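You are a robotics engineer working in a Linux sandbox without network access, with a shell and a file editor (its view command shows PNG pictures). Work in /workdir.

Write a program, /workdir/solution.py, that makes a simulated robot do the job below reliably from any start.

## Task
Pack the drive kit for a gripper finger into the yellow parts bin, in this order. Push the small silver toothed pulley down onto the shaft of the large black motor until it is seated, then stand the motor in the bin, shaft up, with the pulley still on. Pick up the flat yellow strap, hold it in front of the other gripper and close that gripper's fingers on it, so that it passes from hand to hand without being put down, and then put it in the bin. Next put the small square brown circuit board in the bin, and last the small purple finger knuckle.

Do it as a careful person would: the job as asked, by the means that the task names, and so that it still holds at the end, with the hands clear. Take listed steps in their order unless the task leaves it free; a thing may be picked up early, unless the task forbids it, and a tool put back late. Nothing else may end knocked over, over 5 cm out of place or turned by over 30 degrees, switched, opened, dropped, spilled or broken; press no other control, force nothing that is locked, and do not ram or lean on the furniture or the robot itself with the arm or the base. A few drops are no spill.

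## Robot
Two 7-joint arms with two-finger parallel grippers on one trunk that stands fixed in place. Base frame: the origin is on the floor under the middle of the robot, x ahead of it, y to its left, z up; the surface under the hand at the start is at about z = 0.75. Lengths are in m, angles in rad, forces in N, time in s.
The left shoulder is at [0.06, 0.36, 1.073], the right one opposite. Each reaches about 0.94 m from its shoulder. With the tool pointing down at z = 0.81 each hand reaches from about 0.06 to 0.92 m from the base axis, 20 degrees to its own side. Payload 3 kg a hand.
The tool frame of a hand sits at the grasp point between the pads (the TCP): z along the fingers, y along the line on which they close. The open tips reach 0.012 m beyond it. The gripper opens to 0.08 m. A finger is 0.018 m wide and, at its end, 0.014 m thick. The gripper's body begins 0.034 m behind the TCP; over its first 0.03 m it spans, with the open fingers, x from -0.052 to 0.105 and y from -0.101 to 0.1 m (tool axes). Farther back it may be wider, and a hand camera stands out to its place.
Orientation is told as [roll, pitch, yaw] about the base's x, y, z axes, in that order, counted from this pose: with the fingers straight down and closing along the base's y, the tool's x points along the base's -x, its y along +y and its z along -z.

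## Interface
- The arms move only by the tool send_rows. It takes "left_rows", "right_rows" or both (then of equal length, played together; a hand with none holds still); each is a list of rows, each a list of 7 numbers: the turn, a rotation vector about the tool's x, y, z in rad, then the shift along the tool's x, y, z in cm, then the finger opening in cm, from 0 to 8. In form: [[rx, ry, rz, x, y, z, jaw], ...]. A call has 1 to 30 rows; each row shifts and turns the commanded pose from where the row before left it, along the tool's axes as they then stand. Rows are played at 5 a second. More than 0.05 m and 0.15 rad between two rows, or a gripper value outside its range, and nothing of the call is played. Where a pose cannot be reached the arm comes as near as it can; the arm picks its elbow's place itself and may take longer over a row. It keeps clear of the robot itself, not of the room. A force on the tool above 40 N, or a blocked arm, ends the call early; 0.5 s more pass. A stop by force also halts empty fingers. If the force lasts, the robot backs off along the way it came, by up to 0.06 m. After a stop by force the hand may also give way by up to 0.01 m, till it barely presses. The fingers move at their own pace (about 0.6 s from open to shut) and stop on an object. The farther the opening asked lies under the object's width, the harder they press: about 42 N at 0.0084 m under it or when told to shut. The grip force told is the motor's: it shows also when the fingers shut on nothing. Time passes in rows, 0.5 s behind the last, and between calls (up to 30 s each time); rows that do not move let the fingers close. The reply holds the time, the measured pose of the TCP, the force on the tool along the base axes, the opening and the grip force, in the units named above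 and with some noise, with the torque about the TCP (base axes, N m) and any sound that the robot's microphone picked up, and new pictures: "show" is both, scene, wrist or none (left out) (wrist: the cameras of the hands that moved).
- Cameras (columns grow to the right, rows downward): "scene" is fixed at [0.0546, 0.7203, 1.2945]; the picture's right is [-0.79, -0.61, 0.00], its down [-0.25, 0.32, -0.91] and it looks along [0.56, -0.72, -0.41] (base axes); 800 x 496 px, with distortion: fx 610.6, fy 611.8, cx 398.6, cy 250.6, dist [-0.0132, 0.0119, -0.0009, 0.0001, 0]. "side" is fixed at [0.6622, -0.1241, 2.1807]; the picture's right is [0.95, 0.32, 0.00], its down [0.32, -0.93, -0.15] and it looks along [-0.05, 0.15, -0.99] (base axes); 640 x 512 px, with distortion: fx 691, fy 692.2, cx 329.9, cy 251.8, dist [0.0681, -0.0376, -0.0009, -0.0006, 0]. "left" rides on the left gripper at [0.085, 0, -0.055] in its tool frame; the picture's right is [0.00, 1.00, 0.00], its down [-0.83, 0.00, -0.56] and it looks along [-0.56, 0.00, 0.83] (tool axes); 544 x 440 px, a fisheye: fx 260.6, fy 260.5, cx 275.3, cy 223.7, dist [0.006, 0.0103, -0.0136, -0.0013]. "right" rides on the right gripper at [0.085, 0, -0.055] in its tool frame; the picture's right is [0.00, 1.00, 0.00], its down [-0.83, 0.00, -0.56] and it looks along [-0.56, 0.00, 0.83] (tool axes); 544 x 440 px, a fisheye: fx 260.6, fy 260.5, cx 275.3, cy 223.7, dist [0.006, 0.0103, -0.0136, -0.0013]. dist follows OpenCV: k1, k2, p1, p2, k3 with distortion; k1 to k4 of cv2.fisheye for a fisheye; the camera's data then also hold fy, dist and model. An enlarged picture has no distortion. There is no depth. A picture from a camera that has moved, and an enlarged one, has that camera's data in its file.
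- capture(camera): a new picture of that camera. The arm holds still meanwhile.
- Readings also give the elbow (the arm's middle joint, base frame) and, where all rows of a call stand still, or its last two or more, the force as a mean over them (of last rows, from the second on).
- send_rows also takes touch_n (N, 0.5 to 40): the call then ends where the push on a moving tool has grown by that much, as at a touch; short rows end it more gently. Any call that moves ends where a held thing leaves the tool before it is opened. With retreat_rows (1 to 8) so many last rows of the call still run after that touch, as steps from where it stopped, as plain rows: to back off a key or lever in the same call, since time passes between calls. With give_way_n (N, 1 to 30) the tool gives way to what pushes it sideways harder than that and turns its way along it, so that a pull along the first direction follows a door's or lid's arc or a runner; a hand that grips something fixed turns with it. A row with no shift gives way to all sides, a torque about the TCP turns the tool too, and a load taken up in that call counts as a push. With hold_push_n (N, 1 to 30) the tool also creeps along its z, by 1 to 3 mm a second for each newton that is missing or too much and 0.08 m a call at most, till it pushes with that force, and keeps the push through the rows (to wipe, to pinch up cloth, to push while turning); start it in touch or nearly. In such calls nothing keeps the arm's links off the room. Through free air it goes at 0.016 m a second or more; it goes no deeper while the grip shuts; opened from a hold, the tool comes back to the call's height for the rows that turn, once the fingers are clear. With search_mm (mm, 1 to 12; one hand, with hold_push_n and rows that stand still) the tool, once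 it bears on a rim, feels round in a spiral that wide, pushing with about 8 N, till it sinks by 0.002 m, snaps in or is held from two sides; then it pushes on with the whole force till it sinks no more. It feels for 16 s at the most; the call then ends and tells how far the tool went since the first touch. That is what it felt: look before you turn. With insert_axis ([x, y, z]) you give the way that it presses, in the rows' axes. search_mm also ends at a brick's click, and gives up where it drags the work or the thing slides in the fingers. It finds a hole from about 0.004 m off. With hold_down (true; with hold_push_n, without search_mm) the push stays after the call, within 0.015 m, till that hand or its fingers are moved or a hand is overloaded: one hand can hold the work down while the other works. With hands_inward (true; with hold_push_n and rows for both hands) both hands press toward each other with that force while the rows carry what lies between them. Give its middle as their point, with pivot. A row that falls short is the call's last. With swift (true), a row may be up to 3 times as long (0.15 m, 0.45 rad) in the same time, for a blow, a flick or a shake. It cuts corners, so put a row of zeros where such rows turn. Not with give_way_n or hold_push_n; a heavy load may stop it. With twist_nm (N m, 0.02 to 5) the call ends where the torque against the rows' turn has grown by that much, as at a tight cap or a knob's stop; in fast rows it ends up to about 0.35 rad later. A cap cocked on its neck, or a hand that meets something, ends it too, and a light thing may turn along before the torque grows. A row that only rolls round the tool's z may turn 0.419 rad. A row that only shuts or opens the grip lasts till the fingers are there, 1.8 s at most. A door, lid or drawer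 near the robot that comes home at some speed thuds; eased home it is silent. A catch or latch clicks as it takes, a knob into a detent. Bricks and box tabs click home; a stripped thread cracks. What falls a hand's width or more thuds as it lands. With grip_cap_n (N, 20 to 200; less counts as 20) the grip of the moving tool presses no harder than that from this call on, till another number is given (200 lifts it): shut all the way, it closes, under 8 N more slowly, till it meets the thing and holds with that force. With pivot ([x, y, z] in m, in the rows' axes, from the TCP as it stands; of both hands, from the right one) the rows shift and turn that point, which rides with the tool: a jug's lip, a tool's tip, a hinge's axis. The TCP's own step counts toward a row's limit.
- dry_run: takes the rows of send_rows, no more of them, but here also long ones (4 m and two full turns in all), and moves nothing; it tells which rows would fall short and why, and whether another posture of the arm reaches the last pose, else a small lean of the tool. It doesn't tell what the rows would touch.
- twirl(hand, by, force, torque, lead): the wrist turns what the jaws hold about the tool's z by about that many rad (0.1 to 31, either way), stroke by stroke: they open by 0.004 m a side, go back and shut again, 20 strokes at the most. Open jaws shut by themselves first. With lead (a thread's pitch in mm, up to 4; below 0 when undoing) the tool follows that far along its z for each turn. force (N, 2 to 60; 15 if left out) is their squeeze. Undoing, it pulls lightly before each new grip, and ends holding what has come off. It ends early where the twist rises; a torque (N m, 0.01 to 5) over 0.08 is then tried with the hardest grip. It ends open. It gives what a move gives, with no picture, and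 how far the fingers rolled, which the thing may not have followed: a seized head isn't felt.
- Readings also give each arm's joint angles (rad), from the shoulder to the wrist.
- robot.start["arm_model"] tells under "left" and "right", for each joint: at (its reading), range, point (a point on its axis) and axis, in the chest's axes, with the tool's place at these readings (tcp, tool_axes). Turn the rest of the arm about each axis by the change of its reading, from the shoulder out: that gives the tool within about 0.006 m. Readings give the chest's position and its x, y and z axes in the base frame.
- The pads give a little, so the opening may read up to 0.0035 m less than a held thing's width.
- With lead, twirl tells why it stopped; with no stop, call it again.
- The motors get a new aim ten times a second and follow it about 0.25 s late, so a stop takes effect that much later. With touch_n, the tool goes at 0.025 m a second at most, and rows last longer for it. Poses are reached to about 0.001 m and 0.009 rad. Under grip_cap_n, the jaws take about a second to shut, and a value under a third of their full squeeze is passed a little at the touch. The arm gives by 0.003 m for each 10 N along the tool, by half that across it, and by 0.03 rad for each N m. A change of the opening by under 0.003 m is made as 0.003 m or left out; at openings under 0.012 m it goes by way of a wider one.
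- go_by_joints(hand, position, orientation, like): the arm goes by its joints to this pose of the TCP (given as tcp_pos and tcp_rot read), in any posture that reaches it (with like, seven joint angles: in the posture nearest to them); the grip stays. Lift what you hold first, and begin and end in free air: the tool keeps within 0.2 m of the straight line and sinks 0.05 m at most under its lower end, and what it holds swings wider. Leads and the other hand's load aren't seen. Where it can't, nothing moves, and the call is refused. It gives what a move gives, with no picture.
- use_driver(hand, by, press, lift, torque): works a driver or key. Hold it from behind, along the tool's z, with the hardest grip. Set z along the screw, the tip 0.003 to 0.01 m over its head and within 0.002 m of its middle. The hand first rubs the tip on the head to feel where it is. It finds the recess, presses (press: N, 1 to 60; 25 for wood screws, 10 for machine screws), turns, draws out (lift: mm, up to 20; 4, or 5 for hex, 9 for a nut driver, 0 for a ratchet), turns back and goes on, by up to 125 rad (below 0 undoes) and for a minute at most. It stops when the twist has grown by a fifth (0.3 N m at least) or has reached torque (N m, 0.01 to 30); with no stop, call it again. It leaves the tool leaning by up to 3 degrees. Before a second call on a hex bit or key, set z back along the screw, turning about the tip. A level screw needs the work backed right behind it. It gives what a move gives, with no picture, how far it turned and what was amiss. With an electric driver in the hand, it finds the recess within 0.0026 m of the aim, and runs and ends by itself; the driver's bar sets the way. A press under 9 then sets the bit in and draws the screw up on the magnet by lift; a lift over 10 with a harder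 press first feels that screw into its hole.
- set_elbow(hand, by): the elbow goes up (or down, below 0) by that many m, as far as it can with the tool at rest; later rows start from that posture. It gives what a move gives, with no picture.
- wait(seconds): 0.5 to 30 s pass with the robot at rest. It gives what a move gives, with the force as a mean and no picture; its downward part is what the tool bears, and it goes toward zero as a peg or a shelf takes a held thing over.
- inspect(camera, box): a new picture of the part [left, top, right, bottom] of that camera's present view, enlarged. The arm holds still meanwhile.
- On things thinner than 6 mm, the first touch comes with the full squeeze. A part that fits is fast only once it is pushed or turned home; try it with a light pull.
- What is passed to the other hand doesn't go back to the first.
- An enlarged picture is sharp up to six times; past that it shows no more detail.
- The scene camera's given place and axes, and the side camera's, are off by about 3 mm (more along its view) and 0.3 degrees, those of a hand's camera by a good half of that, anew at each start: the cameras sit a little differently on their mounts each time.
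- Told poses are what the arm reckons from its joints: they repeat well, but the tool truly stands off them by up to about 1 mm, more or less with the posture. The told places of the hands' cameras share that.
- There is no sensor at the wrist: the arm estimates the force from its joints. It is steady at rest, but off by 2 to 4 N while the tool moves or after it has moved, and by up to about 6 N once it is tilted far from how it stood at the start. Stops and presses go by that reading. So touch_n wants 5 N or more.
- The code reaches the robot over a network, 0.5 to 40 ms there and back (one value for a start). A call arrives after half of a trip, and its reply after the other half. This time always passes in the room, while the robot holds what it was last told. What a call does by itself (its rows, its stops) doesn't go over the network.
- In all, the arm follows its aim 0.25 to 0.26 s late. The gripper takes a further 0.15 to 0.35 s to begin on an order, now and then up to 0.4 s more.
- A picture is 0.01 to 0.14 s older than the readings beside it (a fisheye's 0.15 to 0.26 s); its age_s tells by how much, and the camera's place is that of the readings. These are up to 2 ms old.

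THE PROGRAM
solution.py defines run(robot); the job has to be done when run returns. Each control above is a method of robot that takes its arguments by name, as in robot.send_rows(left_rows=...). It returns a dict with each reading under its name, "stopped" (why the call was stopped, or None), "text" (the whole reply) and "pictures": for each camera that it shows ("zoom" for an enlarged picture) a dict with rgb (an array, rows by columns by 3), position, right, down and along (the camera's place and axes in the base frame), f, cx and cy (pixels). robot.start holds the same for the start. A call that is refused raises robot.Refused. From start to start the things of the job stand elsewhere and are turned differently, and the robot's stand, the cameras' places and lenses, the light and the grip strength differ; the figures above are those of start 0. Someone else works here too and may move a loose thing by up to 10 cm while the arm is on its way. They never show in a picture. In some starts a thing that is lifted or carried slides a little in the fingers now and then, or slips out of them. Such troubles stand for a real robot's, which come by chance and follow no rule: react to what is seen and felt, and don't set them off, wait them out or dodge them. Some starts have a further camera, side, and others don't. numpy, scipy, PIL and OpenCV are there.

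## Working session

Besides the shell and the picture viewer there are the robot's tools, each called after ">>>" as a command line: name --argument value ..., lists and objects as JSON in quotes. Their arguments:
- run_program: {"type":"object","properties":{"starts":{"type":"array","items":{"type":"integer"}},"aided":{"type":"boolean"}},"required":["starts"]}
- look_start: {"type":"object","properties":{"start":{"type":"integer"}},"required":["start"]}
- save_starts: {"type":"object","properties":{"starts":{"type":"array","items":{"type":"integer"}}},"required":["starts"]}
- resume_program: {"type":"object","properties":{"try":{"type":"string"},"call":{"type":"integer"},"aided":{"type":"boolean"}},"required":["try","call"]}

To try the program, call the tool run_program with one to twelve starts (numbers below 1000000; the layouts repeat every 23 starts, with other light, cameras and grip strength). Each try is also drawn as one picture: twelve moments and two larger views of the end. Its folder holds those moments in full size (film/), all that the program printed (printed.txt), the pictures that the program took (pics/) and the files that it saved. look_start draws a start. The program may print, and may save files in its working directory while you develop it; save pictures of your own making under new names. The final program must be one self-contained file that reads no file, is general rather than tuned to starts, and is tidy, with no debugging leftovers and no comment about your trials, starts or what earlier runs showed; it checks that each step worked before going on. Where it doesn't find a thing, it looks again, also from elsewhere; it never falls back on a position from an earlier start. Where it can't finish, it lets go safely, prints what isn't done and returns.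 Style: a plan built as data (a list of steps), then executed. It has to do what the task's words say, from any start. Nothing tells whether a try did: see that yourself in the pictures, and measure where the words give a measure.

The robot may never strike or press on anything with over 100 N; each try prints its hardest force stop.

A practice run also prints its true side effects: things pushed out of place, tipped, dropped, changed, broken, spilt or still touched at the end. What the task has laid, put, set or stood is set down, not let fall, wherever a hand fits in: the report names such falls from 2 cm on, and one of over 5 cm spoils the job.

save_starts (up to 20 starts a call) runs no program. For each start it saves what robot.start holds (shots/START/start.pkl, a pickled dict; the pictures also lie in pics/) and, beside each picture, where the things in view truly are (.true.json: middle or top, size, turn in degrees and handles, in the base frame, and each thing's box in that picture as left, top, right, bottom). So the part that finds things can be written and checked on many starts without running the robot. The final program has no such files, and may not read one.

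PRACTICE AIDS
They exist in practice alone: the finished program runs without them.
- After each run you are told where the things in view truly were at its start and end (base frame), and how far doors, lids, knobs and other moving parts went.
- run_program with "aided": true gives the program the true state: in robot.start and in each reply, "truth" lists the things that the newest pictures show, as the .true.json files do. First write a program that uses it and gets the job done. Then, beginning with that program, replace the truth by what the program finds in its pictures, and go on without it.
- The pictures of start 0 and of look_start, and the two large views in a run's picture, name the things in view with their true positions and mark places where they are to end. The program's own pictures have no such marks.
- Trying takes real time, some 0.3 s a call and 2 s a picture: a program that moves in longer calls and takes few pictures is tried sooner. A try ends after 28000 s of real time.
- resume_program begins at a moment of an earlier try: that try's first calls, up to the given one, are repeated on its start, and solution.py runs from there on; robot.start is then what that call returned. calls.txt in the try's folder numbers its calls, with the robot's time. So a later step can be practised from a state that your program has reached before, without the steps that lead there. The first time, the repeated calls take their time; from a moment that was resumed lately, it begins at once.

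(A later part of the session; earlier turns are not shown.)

```bash
cd /workdir; ls -la v/good_036.py; sed -n 520,1080p solution.py
```

```text
-rw-r--r-- 1 agent agent 79440 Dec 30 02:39 v/good_036.py
        for band in bands:
            result = optimize.minimize(lambda lengths: -score(lengths, band), best, method="Nelder-Mead",
                                       options={"initial_simplex": best + band * np.eye(len(best) + 1, len(best), -1),
                                                "xatol": band / 20, "fatol": 1e-3})
            best = result.x
        results.append((-result.fun, best))
    return max(results, key=lambda result: result[0])


def nudged(name, pose, lengths):
    """A standing thing's frame, shifted by two lengths and turned till its end has gone the third."""
    return pose @ frame(*lengths[:2], yaw=2 * lengths[2] / max(SIZE[name][:2]))


def refine(name, views, guess, bands):
    """Shift and turn a standing thing till its outlines fit. Gives (match, frame)."""
    starts = [(0, 0, 0)]
    if name == "board":  # so nearly square that the guess may be a quarter turn off
        starts.append((0, 0, np.pi / 4 * SIZE[name][1]))
    fit, best = climb(lambda lengths, band: match(name, views, nudged(name, guess, lengths), band), starts, bands)
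    return fit, nudged(name, guess, best)


def ribbing(view, pulley):
    """How clearly a close view shows streaks where a pulley in this frame has its teeth, from 0 to 1."""
    x, y, _ = carry(inverse(pulley), view.position)
    teeth = np.array([circle(0.008, z, count=96)[:21] for z in np.linspace(0.009, 0.014, 8)])
    light = view.read(view.light, carry(pulley @ frame(yaw=np.arctan2(y, x) - np.pi * 10 / 48), teeth))
    return np.tanh(4 * (abs(np.diff(light.mean(0))).mean() - 0.5 * abs(np.diff(light, axis=0)).mean()))


def measure(name, view, guess):
    """Fit a thing to a close view of it. Gives (match, frame)."""
    def score(lengths, band):
        pose = nudged(name, guess, lengths)
        return match(name, [view], pose, band) + ribbing(view, pose @ TOPPLED)

    if name == "lying pulley":
        shifts, turns = (-0.003, 0, 0.003), np.arange(24) * np.pi / 24 * SIZE[name][1]
        pose = nudged(name, guess, climb(score, grid(shifts, shifts, turns).reshape(-1, 3), (0.002, 0.001))[1])
    else:
        _, pose = refine(name, [view], guess, (0.003, 0.0015, 0.0007))
    return match(name, [view], pose, 0.002), pose


def refine_held(view, pose, load):
    """A load's frame in the tool's, as the hand's own camera shows it. Gives (match, frame)."""
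    name, held = load
    lever = max(0.02, SIZE[name][0] / 2)
    view.limit[1] = min(view.limit[1], view.project(carry(pose, BODY_EDGE))[1])

    def slid(lengths):
        return about((0, 0, 0.008), frame(*lengths[:3], *lengths[3:] / lever)) @ held

    def score(lengths, band):
        parts = [contrast(view, carry(pose @ slid(lengths), points), None, band) for points in EDGES[name]]
        steps, shown = np.mean(parts, (0, 2))
        return steps / max(shown, 0.5) - 2000 * np.square(lengths[[0, 1, 3]]).sum()

    swings = int(0.17 * lever / 0.0015)
    starts = grid((-0.002, 0, 0.002), [0], np.arange(-2, 5) * 0.0015, [0], np.arange(-swings, swings + 1) * 0.0015)
    fit, best = climb(score, starts.reshape(-1, 5), (0.0016, 0.0008, 0.0004))
    return fit, slid(best)


# The outline that a finger's dark pad shows to the hand's camera, with the jaws wide open.
PAD = np.array([(6.6, 40, 11.4), (6.6, 50.4, 11.1), (6.6, 50.9, -2.9), (-10.8, 49.6, -4.1), (-10.8, 41.4, -3.5),
                (-6.6, 40.6, -6.2), (-6.6, 40.2, 11.2)]) / 1000


def mount_error(view, pose):
    """How far a camera truly sits from its told place, in the tool's axes, judged by the open fingers."""
    view = copy.copy(view)
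    view.limit = view.size - 1
    return climb(lambda error, band: sum(contrast(view, carry(pose, pad - error), "dark", band)[0].mean()
                                         for pad in (PAD, PAD * (1, -1, 1))), [(0, 0, 0)], (0.003, 0.001))[1]


def face_bin(views, pose):
    """Turn a bin's frame so that -y is its open end, where the views see past the low wall."""
    gap = grid(np.linspace(-0.045, 0.045, 7), [-0.114], np.linspace(BIN_FRONT + 0.02, 0.115, 3)).reshape(-1, 3)

    def openness(candidate):
        pixels = [view.project(carry(candidate, gap)) for view in views]
        return sum((view.shows(px) * (1 - sample(view.looks("yellow"), px))).sum() for view, px in zip(views, pixels))

    return max(pose, pose @ frame(yaw=np.pi), key=openness)


def find(name, views):
    """The frame of a thing on the bench as the survey's views show it, or None."""
    found = []
    for score, guess in spot(name, views, (0.3, -0.6), (0.95, 0.62)):
        fit, pose = refine(name, views, guess, (0.008, 0.003) if name == "bin" else (0.003,))
        found.append((score + fit, face_bin(views, pose) if name == "bin" else pose))
    score, pose = max(found, key=lambda candidate: candidate[0], default=(0, None))
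    return pose if score > 0.5 else None


def bin_stays(view, pose):
    """Whether the yellow in a view still has the outline that the bin would have at this pose."""
    ground = carry(pose, grid(*[np.arange(-0.36, 0.36, 0.005)] * 2, [0.0])).reshape(-1, 3)
    ground = ground[view.shows(view.project(ground))]
    yellow, bench = [view.read(view.looks(kind), ground) for kind in ("yellow", "bench")]
    solids = np.array([*BOXES["bin"], ((-0.074, -0.117, 0), (0.074, 0.117, BIN_FRONT))])

    def misfit(lengths):
        local = inverse(nudged("bin", pose, lengths))
        eye = carry(local, view.position)
        spans = np.sort((solids - eye)[..., None] / (carry(local, ground) - eye).T, 1)
        hidden = (spans[:, 0].max(1) < spans[:, 1].min(1)).any(0)
        return np.where(hidden, bench, yellow).sum() / max(yellow.sum(), 1)

    if misfit((0, 0, 0)) < 0.085:
        return True
    fit, best = climb(lambda lengths, _: -misfit(lengths), [(0, 0, 0)], (0.015,))
    return fit > -0.25 and np.linalg.norm(best) < 0.01


def shows_upside_down(view, pulley):
    """Whether a close view shows the teeth of a pulley in this frame where its hub should be."""
    return ribbing(view, pulley @ frame(z=SIZE["pulley"][2], pitch=np.pi)) > max(0.1, ribbing(view, pulley))


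def shows_pulley_on(view, motor):
    """Whether a close view shows the pulley's top round the end of the motor's shaft."""
    def score(shift, band):
        return contrast(view, carry(motor @ frame(*shift, SEAT), PULLEY_TOP), None, band)[0].mean()

    fit, shift = climb(score, [(0, 0)], (0.001, 0.0005))
    return fit > 0.42 and np.linalg.norm(shift) < 0.0025


def shows_strap_at(view, pose):
    """Whether a close view shows the strap, which is darker than the bin's floor, at about this pose."""
    def score(lengths, band):
        return np.tanh(6 * contrast(view, carry(nudged("strap", pose, lengths), STRAP), "dark", band)[0]).mean()

    starts = grid(np.linspace(-0.015, 0.015, 5), np.linspace(-0.021, 0.021, 15), np.linspace(-0.012, 0.012, 7))
    return climb(score, starts.reshape(-1, 3), (0.003, 0.0015))[0] > 0.45


def shows_colour_in(view, pose, name):
    """Whether a good share of a thing's colour shows on the floor of the bin at this pose."""
    cell = 0.002
    floor = carry(pose, grid(np.arange(-0.068, 0.069, cell), np.arange(-0.108, 0.109, cell), [2 * BIN_FLOOR]))
    area = (view.read(view.looks(OUTLINES[name][0][1]), floor) * view.shows(view.project(floor))).sum() * cell ** 2
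    return area > 0.13 * SIZE[name][0] * SIZE[name][1]


# ---------------------------------------------------------------- the room

class Room:
    """Where the known things are, and how far it is to everything else on the bench."""

    CELL = 0.008
    CORNER = np.array([0.25, -0.85, TABLE + CELL / 2])
    CELLS = (100, 205, 58)

    def __init__(self):
        self.things = {}
        self.gap = np.ones(self.CELLS, np.float32)
        self.bumps = []  # where a fingertip met something that the pictures had not shown
        self.near_edge = None

    def place(self, name, pose):
        """Note where a thing is, or with None that this is not known. What is in the bin goes with it."""
        if name == "bin" and name in self.things:
            if pose is not None:
                for packed in [other for other in self.things if other != name and self.in_bin(other)]:
                    self.things[packed] = pose @ inverse(self.things[name]) @ self.things[packed]
                self.things[name] = pose
        elif pose is None:
            self.things.pop(name, None)
        else:
            self.things[name] = pose

    def in_bin(self, name):
        if name not in self.things or "bin" not in self.things:
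            return False
        x, y, _ = np.abs(carry(inverse(self.things["bin"]), self.things[name][:3, 3]))
        return x < SIZE["bin"][0] / 2 and y < SIZE["bin"][1] / 2

    def uncarved(self, view, points):
        """Those of the cells' middles through which a view sees no bare bench nor, above its rim, the bin."""
        bench = view.looks("bench") > 0.5
        low, high = [ndimage.distance_transform_edt(bare) for bare in (bench, bench | (view.looks("yellow") > 0.5))]
        kept = []
        for part in np.array_split(points, 16):
            pixels = view.project(part)
            depth = np.where(part[:, 2] > TABLE + SIZE["bin"][2] + self.CELL, sample(high, pixels), sample(low, pixels))
            reach = 0.5 * self.CELL * view.f / np.linalg.norm(part - view.position, axis=1)
            kept.append(part[depth <= np.maximum(reach, 1.5)])
        return np.concatenate(kept)

    def map_obstacles(self, views):
        """Carve away all space through which bare bench is seen; what remains is in the way."""
        points = grid(*[np.arange(count, dtype=np.float32) * self.CELL for count in self.CELLS]).reshape(-1, 3)
        points += self.CORNER
        for view in views:
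            points = self.uncarved(view, points)

        for name, pose in self.things.items():
            x, y, _ = SIZE[name]
            top = SIZE[name][2] + min(x, y, 0.04)
            distance = box_distance(carry(inverse(pose), points), (-x / 2, -y / 2, 0), (x / 2, y / 2, top))
            points = points[distance > (0.018 if name in ("bin", "motor") else 0.008)]

        # What is left is real if it hides bench from several views, and stands on it or hides it from many.
        near, far = bench_extent(views)
        self.near_edge = near[0]
        witnesses = np.zeros(self.CELLS, int)
        cells = tuple(((points - self.CORNER) / self.CELL).round().astype(int).T)
        for view in views:
            offset = points - view.position
            behind = view.position[:2] + offset[:, :2] * (TABLE - view.position[2]) / np.minimum(offset[:, 2:], -1e-3)
            witnesses[cells] += ((behind > near) & (behind < far)).all(1) & view.shows(view.project(points))
        sure = witnesses >= 7
        sure[:, :, 0] = witnesses[:, :, 0] >= 3
        solid = ndimage.binary_propagation(sure, np.ones((3, 3, 3)), witnesses >= 3)
        self.gap = (ndimage.distance_transform_edt(~solid) - 0.5).astype(np.float32) * self.CELL

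    def distance(self, points, ignore=()):
        """How far each of these points is from the nearest obstacle, the table aside."""
        flat = points.reshape(-1, 3)
        result = ndimage.map_coordinates(self.gap, ((flat - self.CORNER) / self.CELL).T, order=1, mode="nearest")
        for name, pose in self.things.items():
            if name not in ignore:
                close = np.linalg.norm(flat - pose[:3, 3], axis=1) < np.linalg.norm(SIZE[name]) + 0.06
                local = carry(inverse(pose), flat[close])
                nearest = np.min([box_distance(local, *box) for box in BOXES[name]], 0)
                result[close] = np.minimum(result[close], nearest)
        for bump in self.bumps:
            result = np.minimum(result, np.linalg.norm(flat - bump, axis=1) - 0.005)
        return result.reshape(points.shape[:-1])

    def clearance(self, poses, surface, ignore=()):
        """The clearance of a hand's surface at each of these poses."""
        return self.distance(np.array([carry(pose, surface) for pose in poses]), ignore).min(1)

    def arm_clearance(self, arm, joints):
        return self.distance(arm.forearm(joints)).min(1) - LINK

    def route(self, arm, other, goal):
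        """A short path to the goal, clear of the room and the other arm, that keeps a load over the bench if it can."""
        def gaps(rows):
            points = np.array(rows)
            return np.minimum(self.distance(points), other.distance(points)).min(1)

        start, end = arm.coordinates(arm.pose), arm.coordinates(goal)
        surface = arm.surface()[::3]
        detours = [(x, y) for x in (0.42, 0.52, 0.62) for y in np.linspace(start[1], end[1], 3)]
        detours += [(x + dx, y + dy) for x, y in (start[:2], end[:2])
                    for dx, dy in ((-0.12, 0), (-0.09, 0.09), (-0.09, -0.09), (0, 0.12), (0, -0.12))]
        options = [[end]]
        for height in max(start[2], end[2]) + np.array([0, 0.04, 0.08, 0.14, 0.22, 0.30]):
            up, over = np.r_[start[:2], height, start[3:]], np.r_[end[:2], height, end[3:]]
            options.append([up, over, end])
            for spot in detours:
                turn = [np.r_[spot, height, start[3:]], np.r_[spot, height, end[3:]]]
                options.append([up, *turn, over, end])
                options.append([np.r_[spot, start[2:]], *turn, np.r_[spot, end[2:]], end])
        edge = min(start[0], end[0], self.near_edge + 0.05) if arm.load else -np.inf
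        options.sort(key=lambda stops: np.linalg.norm(np.diff([start, *stops], axis=0)[:, :3], axis=1).sum()
                     + 0.02 * len(stops) + (min(stop[0] for stop in stops) < edge))
        at_start, at_end = gaps([carry(arm.pose, surface), carry(goal, surface)])
        best, best_margin = None, -ROOMY + TIGHT
        for stops in options:
            path = arm.path(stops)
            wanted = np.minimum(at_start + 0.1 * np.linalg.norm(path[:, :3, 3] - start[:3], axis=1),
                                at_end + 0.1 * np.linalg.norm(path[:, :3, 3] - end[:3], axis=1)) - 0.004
            wanted = np.clip(wanted, min(TIGHT, at_start, at_end), ROOMY)
            clear = gaps([carry(pose, surface) for pose in path])
            margin = (clear - wanted).min()
            if margin <= best_margin or clear.min() < min(TIGHT, at_start, at_end) - 0.002:
                continue
            joints = arm.track(path)
            if joints is None:
                continue
            links = gaps(arm.forearm(joints)) - LINK
            margin = min(margin, links.min() - min(0.01, links[0] - 0.004, links[-1] - 0.004))
            if margin >= 0:
                return path
            if margin > best_margin:
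                best, best_margin = path, margin
        if best is None:
            raise Trouble(f"the {arm.name} hand has no clear way")
        return best

    def bin_relief(self, cells, margin):
        """Over these spots of the bin's frame, the height of what lies within the margin."""
        relief = np.full(cells.shape[:-1], BIN_FLOOR)
        for name in ("bin", "motor"):
            if name in self.things:
                place = inverse(self.things["bin"]) @ self.things[name]
                local = carry(inverse(place), cells)[..., :2]
                for low, high in BOXES[name]:
                    under = box_distance(local, low[:2], high[:2]) < margin
                    relief[under] = np.maximum(relief[under], place[2, 3] + high[2] + 0.001)
        return relief


# ---------------------------------------------------------------- choosing grasps and places

ROCK = np.radians(27)
ROCKING = about((-0.009, 0, FINGERTIP), frame(pitch=ROCK))  # the hand leans over a corner of its fingertips
TIPPED = frame(z=0.0107, pitch=np.radians(68)) @ frame(z=-0.00885)  # a lying pulley, raised till it settles on its hub


class Grip:
    """A way to hold a thing: the tool's frame in the thing's, and the width between the pads.

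    The height is that of the fingertips over the thing's foot. With a shift, the thing juts out away
    from the camera. A flat thing gives the pads little to hold; a rocked grip turns it deeper in.
    """

    def __init__(self, name, yaw, width, height, shift=0.0, pitch=0.0, cost=0.0, rocked=False):
        self.name, self.width, self.rocked = name, width, rocked
        self.style = (width, height, shift, pitch, rocked)
        self.opening = min(OPEN, width + 0.018)
        self.cost = cost + (1 if name in ("motor", "lying pulley") else 6) * abs(pitch)
        overhang = FINGERTIP * np.cos(pitch) + 0.009 * abs(np.sin(pitch))
        self.pose = frame(yaw=yaw) @ tool(-shift, 0, height + overhang, pitch=pitch)
        self.last_pose = self.pose @ ROCKING if rocked else self.pose
        turned = rocked * (ROCK - 0.009 * np.sin(ROCK) / (shift + SIZE[name][0] / 2))
        self.load = name, about((0, 0, FINGERTIP - 0.002), frame(pitch=-turned)) @ inverse(self.pose)
        self.firm = rocked or SIZE[name][2] - height > 2 * SHALLOW


def grips(name):
    """The ways to take a thing off the table."""
    length, width, _ = SIZE[name]
    halves, quarters = (0, np.pi), np.arange(4) * np.pi / 2
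    all_sides = list(zip(quarters, (width, length) * 2))
    pitches = np.radians([0, 12, -12, 24])
    if name == "pulley":
        return [Grip(name, yaw, width, height, pitch=pitch, cost=cost) for yaw in np.arange(24) * np.pi / 12
                for pitch in pitches[:3] for height, cost in ((0.004, 0), (0.007, 0.5))]
    if name == "lying pulley":
        tipping = Grip(name, 0, width, 0.001, 0.005, np.radians(-22))
        return [tipping, *[Grip(name, *side, 0.002, pitch=pitch, cost=0.5) for side in all_sides for pitch in pitches]]
    if name == "motor":
        return [Grip(name, yaw, width, 0.035, shift, pitch, cost) for yaw in quarters
                for pitch in np.radians([0, 8, 16, -15]) for shift, cost in ((0, 0), (0.01, 0.5))]
    if name == "knuckle":
        return [Grip(name, yaw, width, 0.0015, pitch=pitch) for yaw in halves for pitch in pitches]
    if name == "strap":
        sides = [(yaw, width) for yaw in halves]
        rocked, plain = ((0, 0), (0.018, 0.1), (0.034, 0.3)), (0, 0.018, -0.018, 0.034, -0.034)
    else:
        sides = all_sides
        rocked, plain = ((0.011, 0), (0.006, 0.5)), (0, 0.007)
    return ([Grip(name, *side, 0, shift, cost=cost, rocked=True) for side in sides for shift, cost in rocked]
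            + [Grip(name, *side, 0, shift, pitch, 1.5 + 10 * abs(shift))
               for side in sides for shift in plain for pitch in pitches])


def presses(name, top, pitches, shift=0.0):
    """The ways to set the shut fingertips, or in a leaning hand their lower edge, on a thing's top."""
    return [Grip(name, yaw, 0.0, top, shift + 0.009 * np.sign(pitch) * np.cos(pitch) - FINGERTIP * np.sin(pitch),
                 pitch, 5 * abs(pitch))
            for yaw in np.arange(24) * np.pi / 12 for pitch in np.radians(pitches)]


def way_out(room, name, hand):
    """The best shift for dragging a thing into the open, under a shut hand at this pose."""
    place = room.things[name]
    points = np.vstack([carry(place, SURFACE[name]), carry(hand, hand_points(0.0))[::3]])
    shifts = [shift for shift in circle(0.06, 0) if place[0, 3] + shift[0] > room.near_edge + 0.05]

    def room_along(shift):
        clear = np.array([room.distance(points + share * shift, (name,)).min() for share in np.linspace(0, 1, 13)])
        return np.minimum(clear, ROOMY).mean() + 3 * clear.min()

    return max(shifts, key=room_along, default=(0.06, 0, 0))


def approach_cost(room, arm, poses, surfaces, ignore, hover=HOVER):
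    """What it costs to come straight down to each of these poses; infinite where it cannot be done."""
    postures = [arm.postures([raised(pose, height) for pose in poses]) for height in (0, hover)]
    cost = np.max([strain for _, strain in postures], 0)
    cost[[carry(pose, GRIPPER)[:, 2].min() < TABLE + TIGHT for pose in poses]] = np.inf
    links = np.min([room.arm_clearance(arm, joints) for joints, _ in postures], 0)
    for i in np.nonzero(np.isfinite(cost))[0]:
        way = [raised(poses[i], height) for height in np.linspace(0, hover, 6)]
        clear = min(room.clearance(way, surfaces[i], ignore).min(), links[i] + 0.01)
        cost[i] += 2 * max(0, 1 - clear / 0.02) ** 2 + 4 * max(0, 1 - clear / TIGHT) if clear > 0.003 else np.inf
    return cost


def best_grasp(room, arms, place, choices, onward):
    """The best (cost, arm, grip) for a thing at this place, or (inf, None, None).

    onward(arm, grip) tells the cost of the next move. Without it the thing is only to be shifted.
    """
    poses = [place @ pose for grip in choices for pose in (grip.pose, grip.last_pose)]
    surfaces = [hand_points(opening) for grip in choices for opening in (grip.opening, grip.width)]
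    options = []
    for arm in arms:
        costs = approach_cost(room, arm, poses, surfaces, (choices[0].name,)).reshape(-1, 2).max(1)
        for cost, grip in zip(costs, choices):
            ready = alike(arm.pose, raised(place @ grip.pose, HOVER), 0.012, 0.15)
            options.append((cost + grip.cost + 0.4 * (not ready) + 4 * (bool(onward) and not grip.firm), arm, grip))
    best = np.inf, None, None
    for cost, arm, grip in sorted(options, key=lambda option: option[0]):
        if cost + 0.3 < best[0] and cost + (onward(arm, grip) if onward else 0) < best[0]:
            best = cost + (onward(arm, grip) if onward else 0), arm, grip
    return best


def remembered(onward):
    """The same costs of the next move, worked out only once for grips that differ by their yaw alone."""
    known = {}

    def cost(arm, grip):
        if (arm, grip.style) not in known:
            known[arm, grip.style] = onward(arm, grip)
        return known[arm, grip.style]

    return onward and cost


def free_spots(room, name):
    """The roomiest frames on the table before the robot for putting a thing down, each as (cost, frame)."""
    spots = grid(room.near_edge + np.arange(0.1, 0.35, 0.06), np.arange(-0.3, 0.31, 0.06), [TABLE]).reshape(-1, 3)
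    space = room.distance(spots + (0, 0, 0.01), (name,)) - max(SIZE[name]) / 2
    headroom = np.min([room.distance(spots + (0, 0, height)) for height in (0.2, 0.3, 0.4)], 0)
    cramp = np.maximum(0, 0.08 - space) + np.maximum(0, 0.14 - headroom)
    costs = np.where(space > 0.02, abs(spots[:, 1]) + 10 * cramp, np.inf)
    return [(costs[i], frame(*spots[i], yaw=yaw)) for i in np.argsort(costs)[:20] if np.isfinite(costs[i])
            for yaw in np.arange(0, 2 * np.pi / SYMMETRY[name] - 1e-6, np.pi / 4)]


def handy_spots(room, arms, name, onward):
    """The free spots, each with the cost of taking the thing from there and going on with it."""
    choices = [grip for grip in grips(name) if grip.cost < 0.4]
    return [(0.3 * cost + best_grasp(room, arms, spot, choices, onward)[0], spot)
            for cost, spot in free_spots(room, name)]


def table_place(room, arm, load, opening, spots):
    """The best of these spots (cost, frame) for putting a load down, as (cost, frame)."""
    name, held = load
    turns = np.arange(0, 2 * np.pi - 1e-6, 2 * np.pi / min(SYMMETRY[name], 4))
    spots = [(cost, spot @ frame(yaw=yaw)) for cost, spot in spots for yaw in turns]
    if not spots:
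        return np.inf, None
    goals = [spot @ inverse(held) for _, spot in spots]
    costs = approach_cost(room, arm, goals, [hand_points(opening, load)] * len(goals), (name,))
    costs += [cost + 0.1 * turn_between(arm.pose, goal) for (cost, _), goal in zip(spots, goals)]
    return costs.min(), spots[costs.argmin()][1]


def shaft_place(room, arm, load):
    """The best tool pose with the pulley seated on the shaft, as (cost, pose)."""
    seat = carry(room.things["motor"], (0, 0, SEAT))
    goals = [frame(*seat, yaw=yaw) @ inverse(load[1]) for yaw in np.arange(24) * np.pi / 12]
    costs = approach_cost(room, arm, goals, [hand_points(0.034)] * len(goals), ("motor", "pulley"), OFF_SHAFT)
    costs += [0.3 * turn_between(arm.pose, goal) for goal in goals]
    return costs.min(), goals[costs.argmin()]


def underside(name):
    """A thing's frame turned upside down, in its own."""
    return frame(z=SIZE[name][2], roll=np.pi)


def meeting(room, giver, taker, takes):
    """The best way to pass the giver's load on with one of these grips.

    Gives the giver's pose and the grip, which is made from the thing's underside.
    """
    def cost(arm, pose, weight):
        way = [pose, pose @ frame(z=-APART)]
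        joints, strain = arm.postures(way)
        clear = min(room.clearance(way, hand_points(OPEN)).min(), room.arm_clearance(arm, joints).min())
        turn = abs(arm.coordinates(pose)[5] - arm.coordinates(arm.pose)[5])
        return strain.max() + 3 * max(0, 1 - clear / 0.045) + weight * turn

    fingers = inverse(giver.load[1])[0, 3]
    takes = [take for take in takes if abs((underside(take.name) @ take.pose)[0, 3] - fingers) > 0.028]
    options = []
    for take, y, spin in itertools.product(takes, (0, 0.05, -0.05, 0.1, -0.1), np.arange(8) * np.pi / 4):
        place = frame(room.near_edge, y) @ frame(*MEETING, pitch=spin, roll=-giver.side * np.pi / 2)
        offer, accept = place @ inverse(giver.load[1]), place @ underside(take.name) @ take.pose
        options.append((cost(giver, offer, 0.1) + cost(taker, accept, 0.3) + 2 * abs(y), offer, take))
    return min(options, key=lambda option: option[0])[1:]


def bin_lookout(room, arm):
    """The best pose from which a hand's camera sees all of the bin's floor, as (cost, pose)."""
    stands = [tool(x, y, z, pitch=pitch) for y in (0, -0.04, 0.04)
              for x, z, pitch in ((0.055, 0.19, 0.3), (0.075, 0.20, 0.0), (0.04, 0.20, 0.0))]
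    poses = [room.things["bin"] @ frame(yaw=yaw) @ stand for yaw in (0, np.pi) for stand in stands]
    costs = approach_cost(room, arm, poses, [arm.surface()] * len(poses), (), 0.0)
    costs += [turn_between(arm.pose, pose) + 10 * np.linalg.norm((arm.pose - pose)[:3, 3]).round(1) for pose in poses]
    costs += 0.1 * (np.arange(len(poses)) % len(stands))
    return costs.min(), poses[costs.argmin()]


def bin_hover(pose):
    """The pose straight above this one from which a hand goes down into the bin."""
    return raised(pose, TABLE + SIZE["bin"][2] + 0.08 - pose[2, 3])


def release_opening(width):
    return min(OPEN, width + 0.012)


def bin_place(room, arm, load, width):
    """The best tool pose for letting go of a load that wide in the bin, as (cost, pose), or (inf, None).

    The hand's width only fits along the bin, with the camera hanging outside a side wall. The motor
    is set down upright, against a side and halfway back, which leaves room for the hand beside it.
    For the small things the hand leans, so as to bring them as near to the floor as it can.
    """
    name, held = load
    hand = hand_points(release_opening(width))
    hand = hand[hand[:, 2] > -0.135]
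    if name == "motor":
        level = inverse(held)
        level[:3, 3] = 0
        leans = [(0.0, frame(yaw=-yaw_of(level @ FINGERS_DOWN)) @ level)]
    else:
        leans = [(pitch + abs(roll), tool(pitch=pitch, roll=roll)) for pitch in np.radians(range(0, 31, 6))
                 for roll in np.radians(range(-15, 16, 5))]
    cells = grid(np.arange(-0.2, 0.2, 0.001), np.arange(-0.22, 0.22, 0.001), [0.0])[:, :, 0]
    beneath = [(inverse(room.things[other]) @ room.things["bin"], BOXES[other][0])
               for other in ("strap", "board") if room.in_bin(other)]
    options = {1: [], -1: []}
    for margin, penalty in ((0.009, 0.0), (0.007, 0.3), (0.005, 1.2)):
        relief = room.bin_relief(cells, margin)

        def lowest(points, places):
            index = ((places[:, None, :2] - cells[0, 0, :2] + points[:, :2]) * 1000 + 0.5).astype(int)
            return (relief[index[..., 0], index[..., 1]] - points[:, 2]).max(1)

        for side, (lean, turn) in itertools.product(options, leans):
            turn = frame(yaw=np.pi * (side < 0)) @ turn
            body = carry(turn @ held, SURFACE[name])
            resting = BIN_FLOOR - body[:, 2].min()
            places = grid(side * np.arange(-0.06, -0.005, 0.003), np.arange(-0.084, 0.002, 0.004), [0.0]).reshape(-1, 3)
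            places = places[lowest(body, places) < resting + 0.001]
            places[:, 2] = np.maximum(lowest(carry(turn, hand), places), resting)
            if name == "motor":
                costs = 10 * (0.06 - abs(places[:, 0]) - places[:, 1]) + 150 * np.maximum(0, -0.018 - places[:, 1])
                costs[places[:, 2] > resting + 0.0005] = np.inf
            else:
                feet = places + body.mean(0) - (0, 0, SIZE[name][2] / 2)
                falls = feet[:, 2] - BIN_FLOOR
                for local, (low, high) in beneath:
                    falls -= high[2] * (box_distance(carry(local, feet)[:, :2], low[:2], high[:2]) == 0)
                costs = np.where(falls < 0.04, 0.5 * lean + 30 * falls + 200 * np.maximum(0, falls - 0.017), np.inf)
            options[side] += [(penalty + cost, place, turn) for cost, place in zip(costs, places) if cost < np.inf]

    options = [option for some in options.values() for option in sorted(some, key=lambda option: option[0])[:400]]
    if not options:
        return np.inf, None
    poses = [room.things["bin"] @ frame(*place) @ turn for _, place, turn in options]
    costs = [option[0] for option in options] + arm.postures(poses)[1]
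    whole = hand_points(release_opening(width), load)
```

```bash
cd /workdir; sed -n 1080,1600p solution.py
```

```text
    whole = hand_points(release_opening(width), load)
    for i in np.argsort(costs)[:np.isfinite(costs).sum()][:300:2]:
        descent = (bin_hover(poses[i]) - poses[i])[2, 3]
        extra = approach_cost(room, arm, [poses[i]], [whole], tuple(room.things), descent)[0]
        if np.isfinite(extra):
            return options[i][0] + extra, poses[i]
    return np.inf, None


# ---------------------------------------------------------------- the job

class Job:
    """The robot, what is known of the bench, and the steps of the plan."""

    def __init__(self, robot):
        self.robot = robot
        self.arms = [Arm(name, robot.start) for name in ("left", "right")]
        self.room = Room()
        self.surveys = 0
        self.loose = set(SIZE) - {"lying pulley"}  # what is to be sought on the bench
        self.fallen = set()
        self.receiver = {}
        self.snapped = False

    def other(self, arm):
        return self.arms[arm is self.arms[0]]

    def holder(self, name):
        return next((arm for arm in self.arms if arm.load and arm.load[0] == name), None)

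    # ------------------------------------------------------------ moving

    def note(self, reply):
        for arm in self.arms:
            arm.note(reply)
        self.snapped |= "snap" in str(reply.get("heard"))
        return reply

    def play(self, paths, **options):
        """Send the arms along paths {arm: poses}. Gives why they were stopped, if so; raises if a load is lost."""
        count = max(len(path) for path in paths.values())
        rows = {}
        for arm, path in paths.items():
            poses = np.array([arm.pose, *path, *[path[-1]] * (count - len(path))])
            steps = inverse(poses[:-1]) @ poses[1:]
            rows[f"{arm.name}_rows"] = np.column_stack([Rotation.from_matrix(steps[:, :3, :3]).as_rotvec(),
                                                        100 * steps[:, :3, 3], [100 * arm.jaw] * count]).tolist()
        for first in range(0, count, 30):
            part = {key: whole[first:first + 30] for key, whole in rows.items()}
            stopped = self.note(self.robot.send_rows(**part, **options))["stopped"]
            if stopped:
                break
        if stopped and "left the tool" in stopped:
            self.note(self.robot.wait(seconds=1))
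        for arm in self.arms:
            if arm.load and arm.width < 0.003:
                (name, held), arm.load = arm.load, None
                self.room.things[name] = standing(arm.pose @ held)
                self.fallen.add(name)
                raise Trouble(f"the {name} slipped out of the {arm.name} hand")
        return stopped

    def move(self, arm, *goals, stride=0.02, **options):
        """Go straight through these poses. Tells whether the hand got there without a stop."""
        return not self.play({arm: arm.path([arm.coordinates(goal) for goal in goals], stride)}, **options)

    def travel(self, arm, goal, alone=True):
        """Go to a pose by a clear way, once the other arm is out of the way."""
        if alone:
            self.park(self.other(arm))
        if not alike(arm.pose, goal, 0.003, 0.02):
            stopped = self.play({arm: self.room.route(arm, self.other(arm), goal)})
            if not alike(arm.pose, goal, 0.015, 0.1):
                raise Trouble(f"the {arm.name} hand did not get where it should: {stopped}")

    def park(self, arm):
        x, y, z = np.add(HOLD, (self.room.near_edge, 0, 0)) if arm.load else PARK
        goal = tool(x, arm.side * y, z)
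        if not alike(arm.pose, goal, 0.03, 0.2):
            self.travel(arm, goal, alone=False)
            easy = arm.postures([goal])[0][0]
            if abs(arm.joints - easy).max() > 0.5:
                self.note(self.robot.go_by_joints(hand=arm.name, position=goal[:3, 3].tolist(),
                                                  orientation=[0, 0, 0], like=easy.tolist()))

    def park_both(self):
        for arm in self.arms:
            self.park(arm)

    def lower(self, arm, goal, creep=0.012):
        """Come straight down to a pose, slowly at the end, ready to stop at a touch. Gives the height still missing."""
        self.move(arm, raised(goal, max(arm.pose[2, 3] - goal[2, 3], creep)))
        if self.move(arm, raised(goal, creep), stride=0.005, touch_n=10):
            self.move(arm, goal, stride=0.002, touch_n=7)
        return arm.pose[2, 3] - goal[2, 3]

    def rise(self, arm, height):
        if not self.move(arm, raised(arm.pose, height)):
            raise Trouble(f"the {arm.name} hand was stopped on its way up")

    def set_jaw(self, arm, opening, **options):
        arm.jaw = opening
        self.play({arm: [arm.pose]}, **options)

    def let_go(self, arm, opening):
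        arm.load = None
        self.set_jaw(arm, opening)

    def shut_on(self, arm, grip):
        """Close the fingers and tell whether they have stopped on something of the right width."""
        self.set_jaw(arm, 0.0, grip_cap_n=20 if grip.rocked else 200)
        if abs(arm.width + 0.001 - grip.width) > 0.004:
            self.set_jaw(arm, grip.opening)
            return False
        arm.load = grip.load
        return True

    def rock(self, arm):
        """Lean the hand and press lightly, so that the table turns a flat thing deeper into the fingers."""
        leaning = arm.pose @ ROCKING
        if self.move(arm, raised(arm.pose, 0.003), raised(leaning, 0.003)):
            self.move(arm, raised(leaning, -0.002), stride=0.0006, touch_n=9)
        self.set_jaw(arm, 0.0, grip_cap_n=200)

    # ------------------------------------------------------------ looking

    def view(self, arm):
        self.note(self.robot.wait(seconds=0.5))
        return View(self.robot.capture(camera=arm.name)["pictures"][arm.name], arm.tint, arm.pose[:3, :3] @ arm.mount)

    def enlarge(self, arm, whole, name, pose):
        """An enlarged picture of where the whole picture shows a thing at this pose."""
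        pixels = whole.project(carry(pose, SURFACE[name]))
        middle = (pixels.min(0) + pixels.max(0)) / 2
        half = min(max(0.6 * np.ptp(pixels, axis=0).max() + 14, 45), whole.size.min() / 2 - 1)
        middle = np.clip(middle, half, whole.size - half)
        reply = self.robot.inspect(camera=arm.name, box=[int(edge) for edge in (*middle - half, *middle + half)])
        return View(reply["pictures"]["zoom"], whole.tint, arm.pose[:3, :3] @ arm.mount)

    def survey(self):
        """Look the bench over from above with both hands: find the things and map the obstacles."""
        if self.surveys:
            self.park_both()
        views = {arm: [] for arm in self.arms}
        self.play({arm: arm.path([arm.coordinates(raised(arm.pose, max(0, SURVEY[0][2] - arm.pose[2, 3])))])
                   for arm in self.arms})
        for x, y, z, *turn in np.add(SURVEY, self.surveys % 2 * np.array(ELSEWHERE)):
            yaw, pitch = np.radians(turn)
            self.play({arm: arm.path([arm.coordinates(tool(x, arm.side * y, z, -arm.side * yaw, pitch))])
                       for arm in self.arms})
            for arm in self.arms:
                views[arm].append((self.view(arm), arm.pose))
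        if not self.surveys:
            for arm in self.arms:
                arm.tint = np.median([view.tint for view, _ in views[arm]], 0)
                arm.mount = np.median([mount_error(view, pose) for view, pose in views[arm]], 0)
                for view, pose in views[arm]:
                    view.position += pose[:3, :3] @ arm.mount
        self.surveys += 1
        views = [view for arm in self.arms for view, _ in views[arm]]
        for name in SIZE:
            if name in self.loose and not self.holder(name):
                self.room.place(name, find(name, views))
        self.room.map_obstacles(views)

    def locate(self, name):
        """Make sure that a thing's place is known, searching the bench again if it is not."""
        if name not in self.room.things:
            self.survey()
        if name not in self.room.things:
            raise Trouble(f"the {name} is nowhere to be seen")

    def look(self, arm, name):
        """Measure a thing anew from close by, as it may have been moved. Gives the close view of it."""
        whole = self.view(arm)
        expected = self.room.things.pop(name)
        candidates = spot(name, [whole], expected[:2, 3] - 0.15, expected[:2, 3] + 0.15, expected[2, 3])
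        candidates.sort(key=lambda candidate: -candidate[0] - 0.3 * alike(candidate[1], expected, 0.01, np.inf))
        for _, guess in candidates[:3]:
            _, guess = refine(name, [whole], guess, (0.003,))
            close = self.enlarge(arm, whole, name, guess)
            fits = {kind: measure(kind, close, guess) for kind in (PULLEYS if name in PULLEYS else [name])}
            kind = max(fits, key=lambda kind: fits[kind][0])
            if fits[kind][0] > 0.42:
                self.room.things[kind] = fits[kind][1]
                if kind != name:
                    self.loose ^= {name, kind}
                    raise Trouble("the pulley has been turned over")
                return close
        raise Trouble(f"the {name} is not where it was")

    def look_at_load(self, arm):
        """Measure how the hand holds its load, which may have slid in the fingers. Gives the close view of it."""
        name, held = arm.load
        close = self.enlarge(arm, self.view(arm), name, arm.pose @ held)
        fit, held = refine_held(close, arm.pose, arm.load)
        if fit > 0.68:
            arm.load = name, held
        return close

    def confirm(self, name, seen):
        """Count a thing as put away. If it was not seen in its place, first seek it on the bench."""
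        self.loose.add(name)
        if not seen:
            expected = self.room.things.get(name)
            self.survey()
            if name not in self.room.things:
                self.room.place(name, expected)
                print(f"the {name} has left the bench, but could not be seen in its place")
            elif not self.room.in_bin(name):
                raise Trouble(f"the {name} is still on the bench")
        self.loose.remove(name)

    # ------------------------------------------------------------ taking and putting

    def reach_for(self, choices, arms, onward=None):
        """Bring a hand over a thing that it has just measured. Gives the arm and the best of these grips.

        Where no hand can both take the thing and go on well with it, it is first shifted to a better spot.
        """
        name = choices[0].name
        self.locate(name)
        looked, shifts, costs = None, 0, remembered(onward)
        for _ in range(7):
            cost, arm, grip = best_grasp(self.room, arms, self.room.things[name], choices, costs)
            if onward and shifts < 2 and (arm is None or cost > DETOUR and not looked and not shifts):
                if self.make_reachable(name, arms, costs, cost - DETOUR):
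                    looked, shifts, costs = None, shifts + 1, remembered(onward)
                    continue
            if arm is None:
                break
            hover = raised(self.room.things[name] @ grip.pose, HOVER)
            if looked is arm and alike(arm.pose, hover, 0.025, 0.3):
                return arm, grip
            self.travel(arm, hover)
            self.look(arm, name)
            looked = arm
        raise Trouble(f"found no way to get at the {name}")

    def make_reachable(self, name, arms, onward, limit):
        """Shift a thing to a spot where it costs less than the limit. Tells whether anything was shifted.

        A thing that cannot be gripped where it lies is dragged out. For the pulley, the motor can make way.
        """
        place = self.room.things[name]
        helpers = arms if name in self.receiver else self.arms
        touches = presses(name, SIZE[name][2], (0, 15, -15, 28, -28, -35), 0.3 * min(SIZE[name][:2]))
        by_motor = name in PULLEYS and alike(place, self.room.things["motor"], 0.1, np.inf)
        spots = []
        if best_grasp(self.room, helpers, place, grips(name), None)[1]:
            spots = [(cost, spot) for cost, spot in handy_spots(self.room, arms, name, onward) if cost < limit]
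        elif name != "motor" and not by_motor and best_grasp(self.room, helpers, place, touches, None)[1]:
            self.drag(*self.reach_for(touches, helpers))
            return True
        if not spots and name in PULLEYS and limit == np.inf:
            name, spots = "motor", free_spots(self.room, "motor")
        if spots:
            self.set_down(self.take(name, helpers), spots)
        return bool(spots)

    def drag(self, arm, touch):
        """Press the shut fingertips lightly on a thing and slide it into the open."""
        place = self.room.things[touch.name]
        shift = frame(*way_out(self.room, touch.name, place @ touch.pose))
        self.set_jaw(arm, 0.0)
        self.lower(arm, place @ touch.pose)
        self.move(arm, shift @ arm.pose, stride=0.003, hold_push_n=6, insert_axis=(-arm.pose[2, :3]).tolist())
        self.room.things[touch.name] = shift @ place
        self.rise(arm, HOVER)

    def take(self, name, arms, onward=None, regrips=2):
        """Pick a thing off the table with one of these arms, and give that arm.

        onward(arm, grip) tells the cost of the next move. Without it the thing is only to be shifted:
        it stays low, and any grip will do.
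        """
        arm, grip = self.reach_for(grips(name), arms, onward)
        place = self.room.things[name]
        self.set_jaw(arm, grip.opening)
        missing = self.lower(arm, place @ grip.pose)
        if missing > 0.003:
            self.room.bumps += [carry(arm.pose, (0, side * (grip.opening / 2 + 0.007), FINGERTIP)) for side in (-1, 1)]
        if missing > 0.003 or not self.shut_on(arm, grip):
            self.rise(arm, HOVER - missing)
            raise Trouble(f"the fingers missed the {name}")
        del self.room.things[name]
        if grip.rocked:
            self.rock(arm)
        self.rise(arm, LOW)
        if name in EDGES:
            self.look_at_load(arm)
        if onward and regrips and grip.firm and grip_depth(arm.load) < SHALLOW:
            self.set_down(arm, [(0, place)])
            return self.take(name, arms, onward, regrips - 1)
        return arm

    def set_down(self, arm, spots):
        """Put what the hand holds on the table, at the best of these spots (cost, frame)."""
        name, held = arm.load
        opening = min(OPEN, arm.width + 0.016)
        cost, spot = table_place(self.room, arm, arm.load, opening, spots)
        if not np.isfinite(cost):
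            raise Trouble(f"found no place to put the {name} down")
        self.travel(arm, raised(spot @ inverse(held), LOW))
        self.lower(arm, raised(spot @ inverse(held), -0.001))
        self.let_go(arm, opening)
        self.room.things[name] = standing(spot)
        self.rise(arm, HOVER)

    def take_stock(self, put_down):
        """After a trouble: put down what is held, if told to, and with empty hands survey the bench anew."""
        for arm in self.arms:
            if arm.load and put_down:
                self.set_down(arm, free_spots(self.room, arm.load[0]))
        if not any(arm.load for arm in self.arms):
            self.survey()

    # ------------------------------------------------------------ the pulley

    def lay_down(self, arm):
        """Lean the pulley in the hand so far that it settles on its side when it is let go."""
        leaning = tool(z=0.034, pitch=np.radians(62)) @ arm.load[1]
        self.set_down(arm, [(cost, spot @ leaning) for cost, spot in free_spots(self.room, "lying pulley")])

    def stand_up(self, name):
        """Raise a lying pulley's toothed end so far that it settles on its hub when it is let go."""
        def spots():
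            return [(cost, spot @ TIPPED) for cost, spot in free_spots(self.room, name)]

        def onward(arm, grip):
            return table_place(self.room, arm, grip.load, grip.opening, spots())[0]

        self.set_down(self.holder(name) or self.take(name, self.arms, onward), spots())
        self.room.things["pulley"] = self.room.things.pop(name)
        self.loose ^= set(PULLEYS)

    def line_up(self, arm):
        """Hold the pulley over the shaft and measure both. Gives the tool pose with the pulley seated."""
        looked = False
        for _ in range(5):
            cost, goal = shaft_place(self.room, arm, arm.load)
            if not np.isfinite(cost):
                raise Trouble("the hand with the pulley cannot get over the motor")
            if looked and alike(arm.pose, raised(goal, 0.045), 0.015, 0.15):
                return goal
            self.travel(arm, raised(goal, 0.045))
            self.look(arm, "motor")
            if shows_upside_down(self.look_at_load(arm), arm.pose @ arm.load[1]):
                self.lay_down(arm)
                raise Trouble("the pulley was upside down")
            looked = True
        raise Trouble("the motor does not stay in its place")

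    def thread(self, arm, goal, search):
        """Lower the pulley over the shaft, feeling for it that many mm around if need be. Tells whether it went on."""
        def on_shaft():
            return arm.pose[2, 3] - goal[2, 3] < (SHAFT_TOP - SEAT) / 2

        self.lower(arm, goal, creep=0.02)
        if not on_shaft():
            self.play({arm: [arm.pose] * 10}, hold_push_n=12, search_mm=search, insert_axis=(-arm.pose[2, :3]).tolist())
        return on_shaft()

    def slide_pulley_on(self):
        """Put the pulley on the motor's shaft and see that it stays there."""
        def onward(arm, grip):
            return shaft_place(self.room, arm, grip.load)[0]

        self.locate("motor")
        if "lying pulley" in self.loose:
            self.stand_up("lying pulley")
        if "pulley" not in self.loose:
            return
        arm = self.holder("pulley") or self.take("pulley", self.arms, onward)
        for search in (2, 3):
            if self.thread(arm, self.line_up(arm), search):
                break
            self.rise(arm, 0.035)
        else:
            raise Trouble("the pulley did not find the shaft")
        self.let_go(arm, 0.034)
        self.loose.remove("pulley")
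        self.rise(arm, OFF_SHAFT)
        self.confirm("pulley", shows_pulley_on(self.look(arm, "motor"), self.room.things["motor"]))

    def press_pulley(self):
        """Press on the pulley with the shut fingertips, harder and harder, until it is heard to snap home."""
        if self.snapped:
            return
        arm, press = self.reach_for(presses("motor", SEAT + SIZE["pulley"][2], (0, 12, -12)), self.arms)
        self.set_jaw(arm, 0.0)
        if self.lower(arm, self.room.things["motor"] @ press.pose) < 0.005:
            for stride, force in ((0.001, 28), (0.001, 40), (0.003, 40), (0.005, 40)):
                if not self.snapped:
                    self.move(arm, raised(arm.pose, -0.02), stride=stride, touch_n=force)
        self.rise(arm, HOVER)
        self.set_jaw(arm, OPEN)
        if not self.snapped:
            raise Trouble("the pulley did not snap home")

    # ------------------------------------------------------------ from hand to hand

    def hand_over(self, name):
        """One hand holds the thing up before the other, which takes it by its free end."""
        if name in self.receiver:
            return
        self.locate("bin")
        takes = [Grip(name, yaw, SIZE[name][1], -0.007, shift=0.036) for yaw in (0, np.pi)]
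        onward = {self.other(arm): bin_place(self.room, arm, takes[0].load, takes[0].width)[0] for arm in self.arms}
        giver = self.holder(name)
        if not giver:
            self.locate(name)
            place = self.room.things[name]
            reach = {arm: best_grasp(self.room, [arm], place, grips(name), None)[0] for arm in self.arms}
            giver = min(self.arms, key=lambda arm: onward[arm] + min(reach[arm], 10))
            self.take(name, [giver], lambda arm, grip: 0.0)
        taker = self.other(giver)
        offer, take = meeting(self.room, giver, taker, takes)
        self.travel(giver, offer)

        def accept(short_by=0.0):
            return giver.pose @ giver.load[1] @ underside(name) @ take.pose @ frame(z=-short_by)

        self.set_jaw(taker, take.opening)
        self.travel(taker, accept(APART), alone=False)
        self.look_at_load(giver)
        arrived = self.move(taker, accept(0.04)) and self.move(taker, accept(), stride=0.005, touch_n=10)
        if not (arrived and self.shut_on(taker, take)):
            self.move(taker, taker.pose @ frame(z=-APART))
            raise Trouble(f"the {taker.name} hand missed the {name}")
        self.let_go(giver, take.opening)
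        self.move(giver, giver.pose @ frame(z=-APART))
        self.receiver[name] = taker
        self.park(giver)
        self.park(taker)

    # ------------------------------------------------------------ the bin

    def put_in_bin(self, name):
        """Take a thing, unless it is held already, lower it into the bin and let go of it."""
        def onward(arm, grip):
            return bin_place(self.room, arm, grip.load, grip.width)[0]

        arms = [self.receiver[name]] if name in self.receiver else self.arms
        arm = self.holder(name) or self.take(name, arms, onward)
        _, goal = bin_place(self.room, arm, arm.load, arm.width)
        if goal is None:
            raise Trouble(f"the {arm.name} hand cannot bring the {name} into the bin")
        self.travel(arm, bin_hover(goal))
        if not bin_stays(self.view(arm), self.room.things["bin"]):
            self.survey()
            raise Trouble("the bin was not where it had been")
        press = 0.003 if name == "motor" else 0.0
        missing = self.lower(arm, raised(goal, -press)) - press
        if missing > 0.012:
            self.move(arm, bin_hover(arm.pose))
            raise Trouble(f"the hand met something {100 * missing:.1f} cm above its place in the bin")
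        self.room.things[name] = standing(arm.pose @ arm.load[1], TABLE + BIN_FLOOR)
        self.let_go(arm, release_opening(arm.width))
        self.move(arm, bin_hover(arm.pose))

    def seen_in_bin(self, name):
        """Look into the bin and tell whether a thing is there; the motor has to stand, with its pulley on."""
        lookouts = {arm: bin_lookout(self.room, arm) for arm in self.arms}
        arm = min(self.arms, key=lambda arm: lookouts[arm][0])
        self.travel(arm, lookouts[arm][1])
        whole = self.view(arm)
        if name not in ("motor", "strap"):
            return shows_colour_in(whole, self.room.things["bin"], name)
        if name not in self.room.things:
            return False
        expected = standing(self.room.things[name], TABLE + BIN_FLOOR)
        close = self.enlarge(arm, whole, name, expected)
        if name == "strap":
            return shows_strap_at(close, expected)
        fit, pose = refine(name, [close], expected, (0.004, 0.002, 0.0007))
        if fit > 0.4:
            self.room.things[name] = pose
        return fit > 0.4 and shows_pulley_on(close, pose)

    def pack(self, name):
        """Put a thing in the bin and see that it is there."""
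        self.locate("bin")
        gone = name in self.fallen and name not in self.room.things and not self.holder(name)
        if not (gone or self.room.in_bin(name)):
            self.put_in_bin(name)
        seen = self.seen_in_bin(name)
        if gone and not seen:
            raise Trouble(f"the {name} is nowhere to be seen")
        self.confirm(name, seen)


def attempt(job, title, action, *arguments):
    """Do something, and tell whether it went without trouble."""
    try:
        action(*arguments)
    except (Trouble, job.robot.Refused) as trouble:
        print(f"{title}: {trouble}")
        return False
    return True


def run(robot):
    job = Job(robot)
    for number, (title, step, arguments) in enumerate(PLAN):
        for tries in range(1, ATTEMPTS + 1):
            if attempt(job, title, getattr(job, step), *arguments):
                print("done:", title)
                break
            attempt(job, "take stock", job.take_stock, tries % 2 == 0)
        else:
            print("NOT done:", "; ".join(title for title, _, _ in PLAN[number:]))
            break
    attempt(job, "take the hands away", job.park_both)
```

```bash
cd /workdir; cat > /tmp/mont.py <<'E'
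import glob
from PIL import Image, ImageDraw
ds=sorted(glob.glob('runs/036_start*'))
W,H=320,300
im=Image.new('RGB',(W*5,H*2))
for i,d in enumerate(ds):
    p=sorted(glob.glob(d+'/pics/*.png'))[-1]
    a=Image.open(p).convert('RGB').crop((112,0,432,300))
    ImageDraw.Draw(a).text((4,4),d[-3:]+' '+p.split('/')[-1],fill=(255,0,0))
    im.paste(a,(W*(i%5),H*(i//5)))
im.save('v/ends036.png')
E
python /tmp/mont.py; cat runs/036_start476/printed.txt
```

```text
done: survey the bench
done: slide the pulley onto the motor's shaft
press the pulley home: found no way to get at the motor
press the pulley home: found no way to get at the motor
done: press the pulley home
stand the motor in the bin: the bin was not where it had been
done: stand the motor in the bin
done: pass the strap from hand to hand
done: put the strap in the bin
done: put the circuit board in the bin
done: put the knuckle in the bin
```

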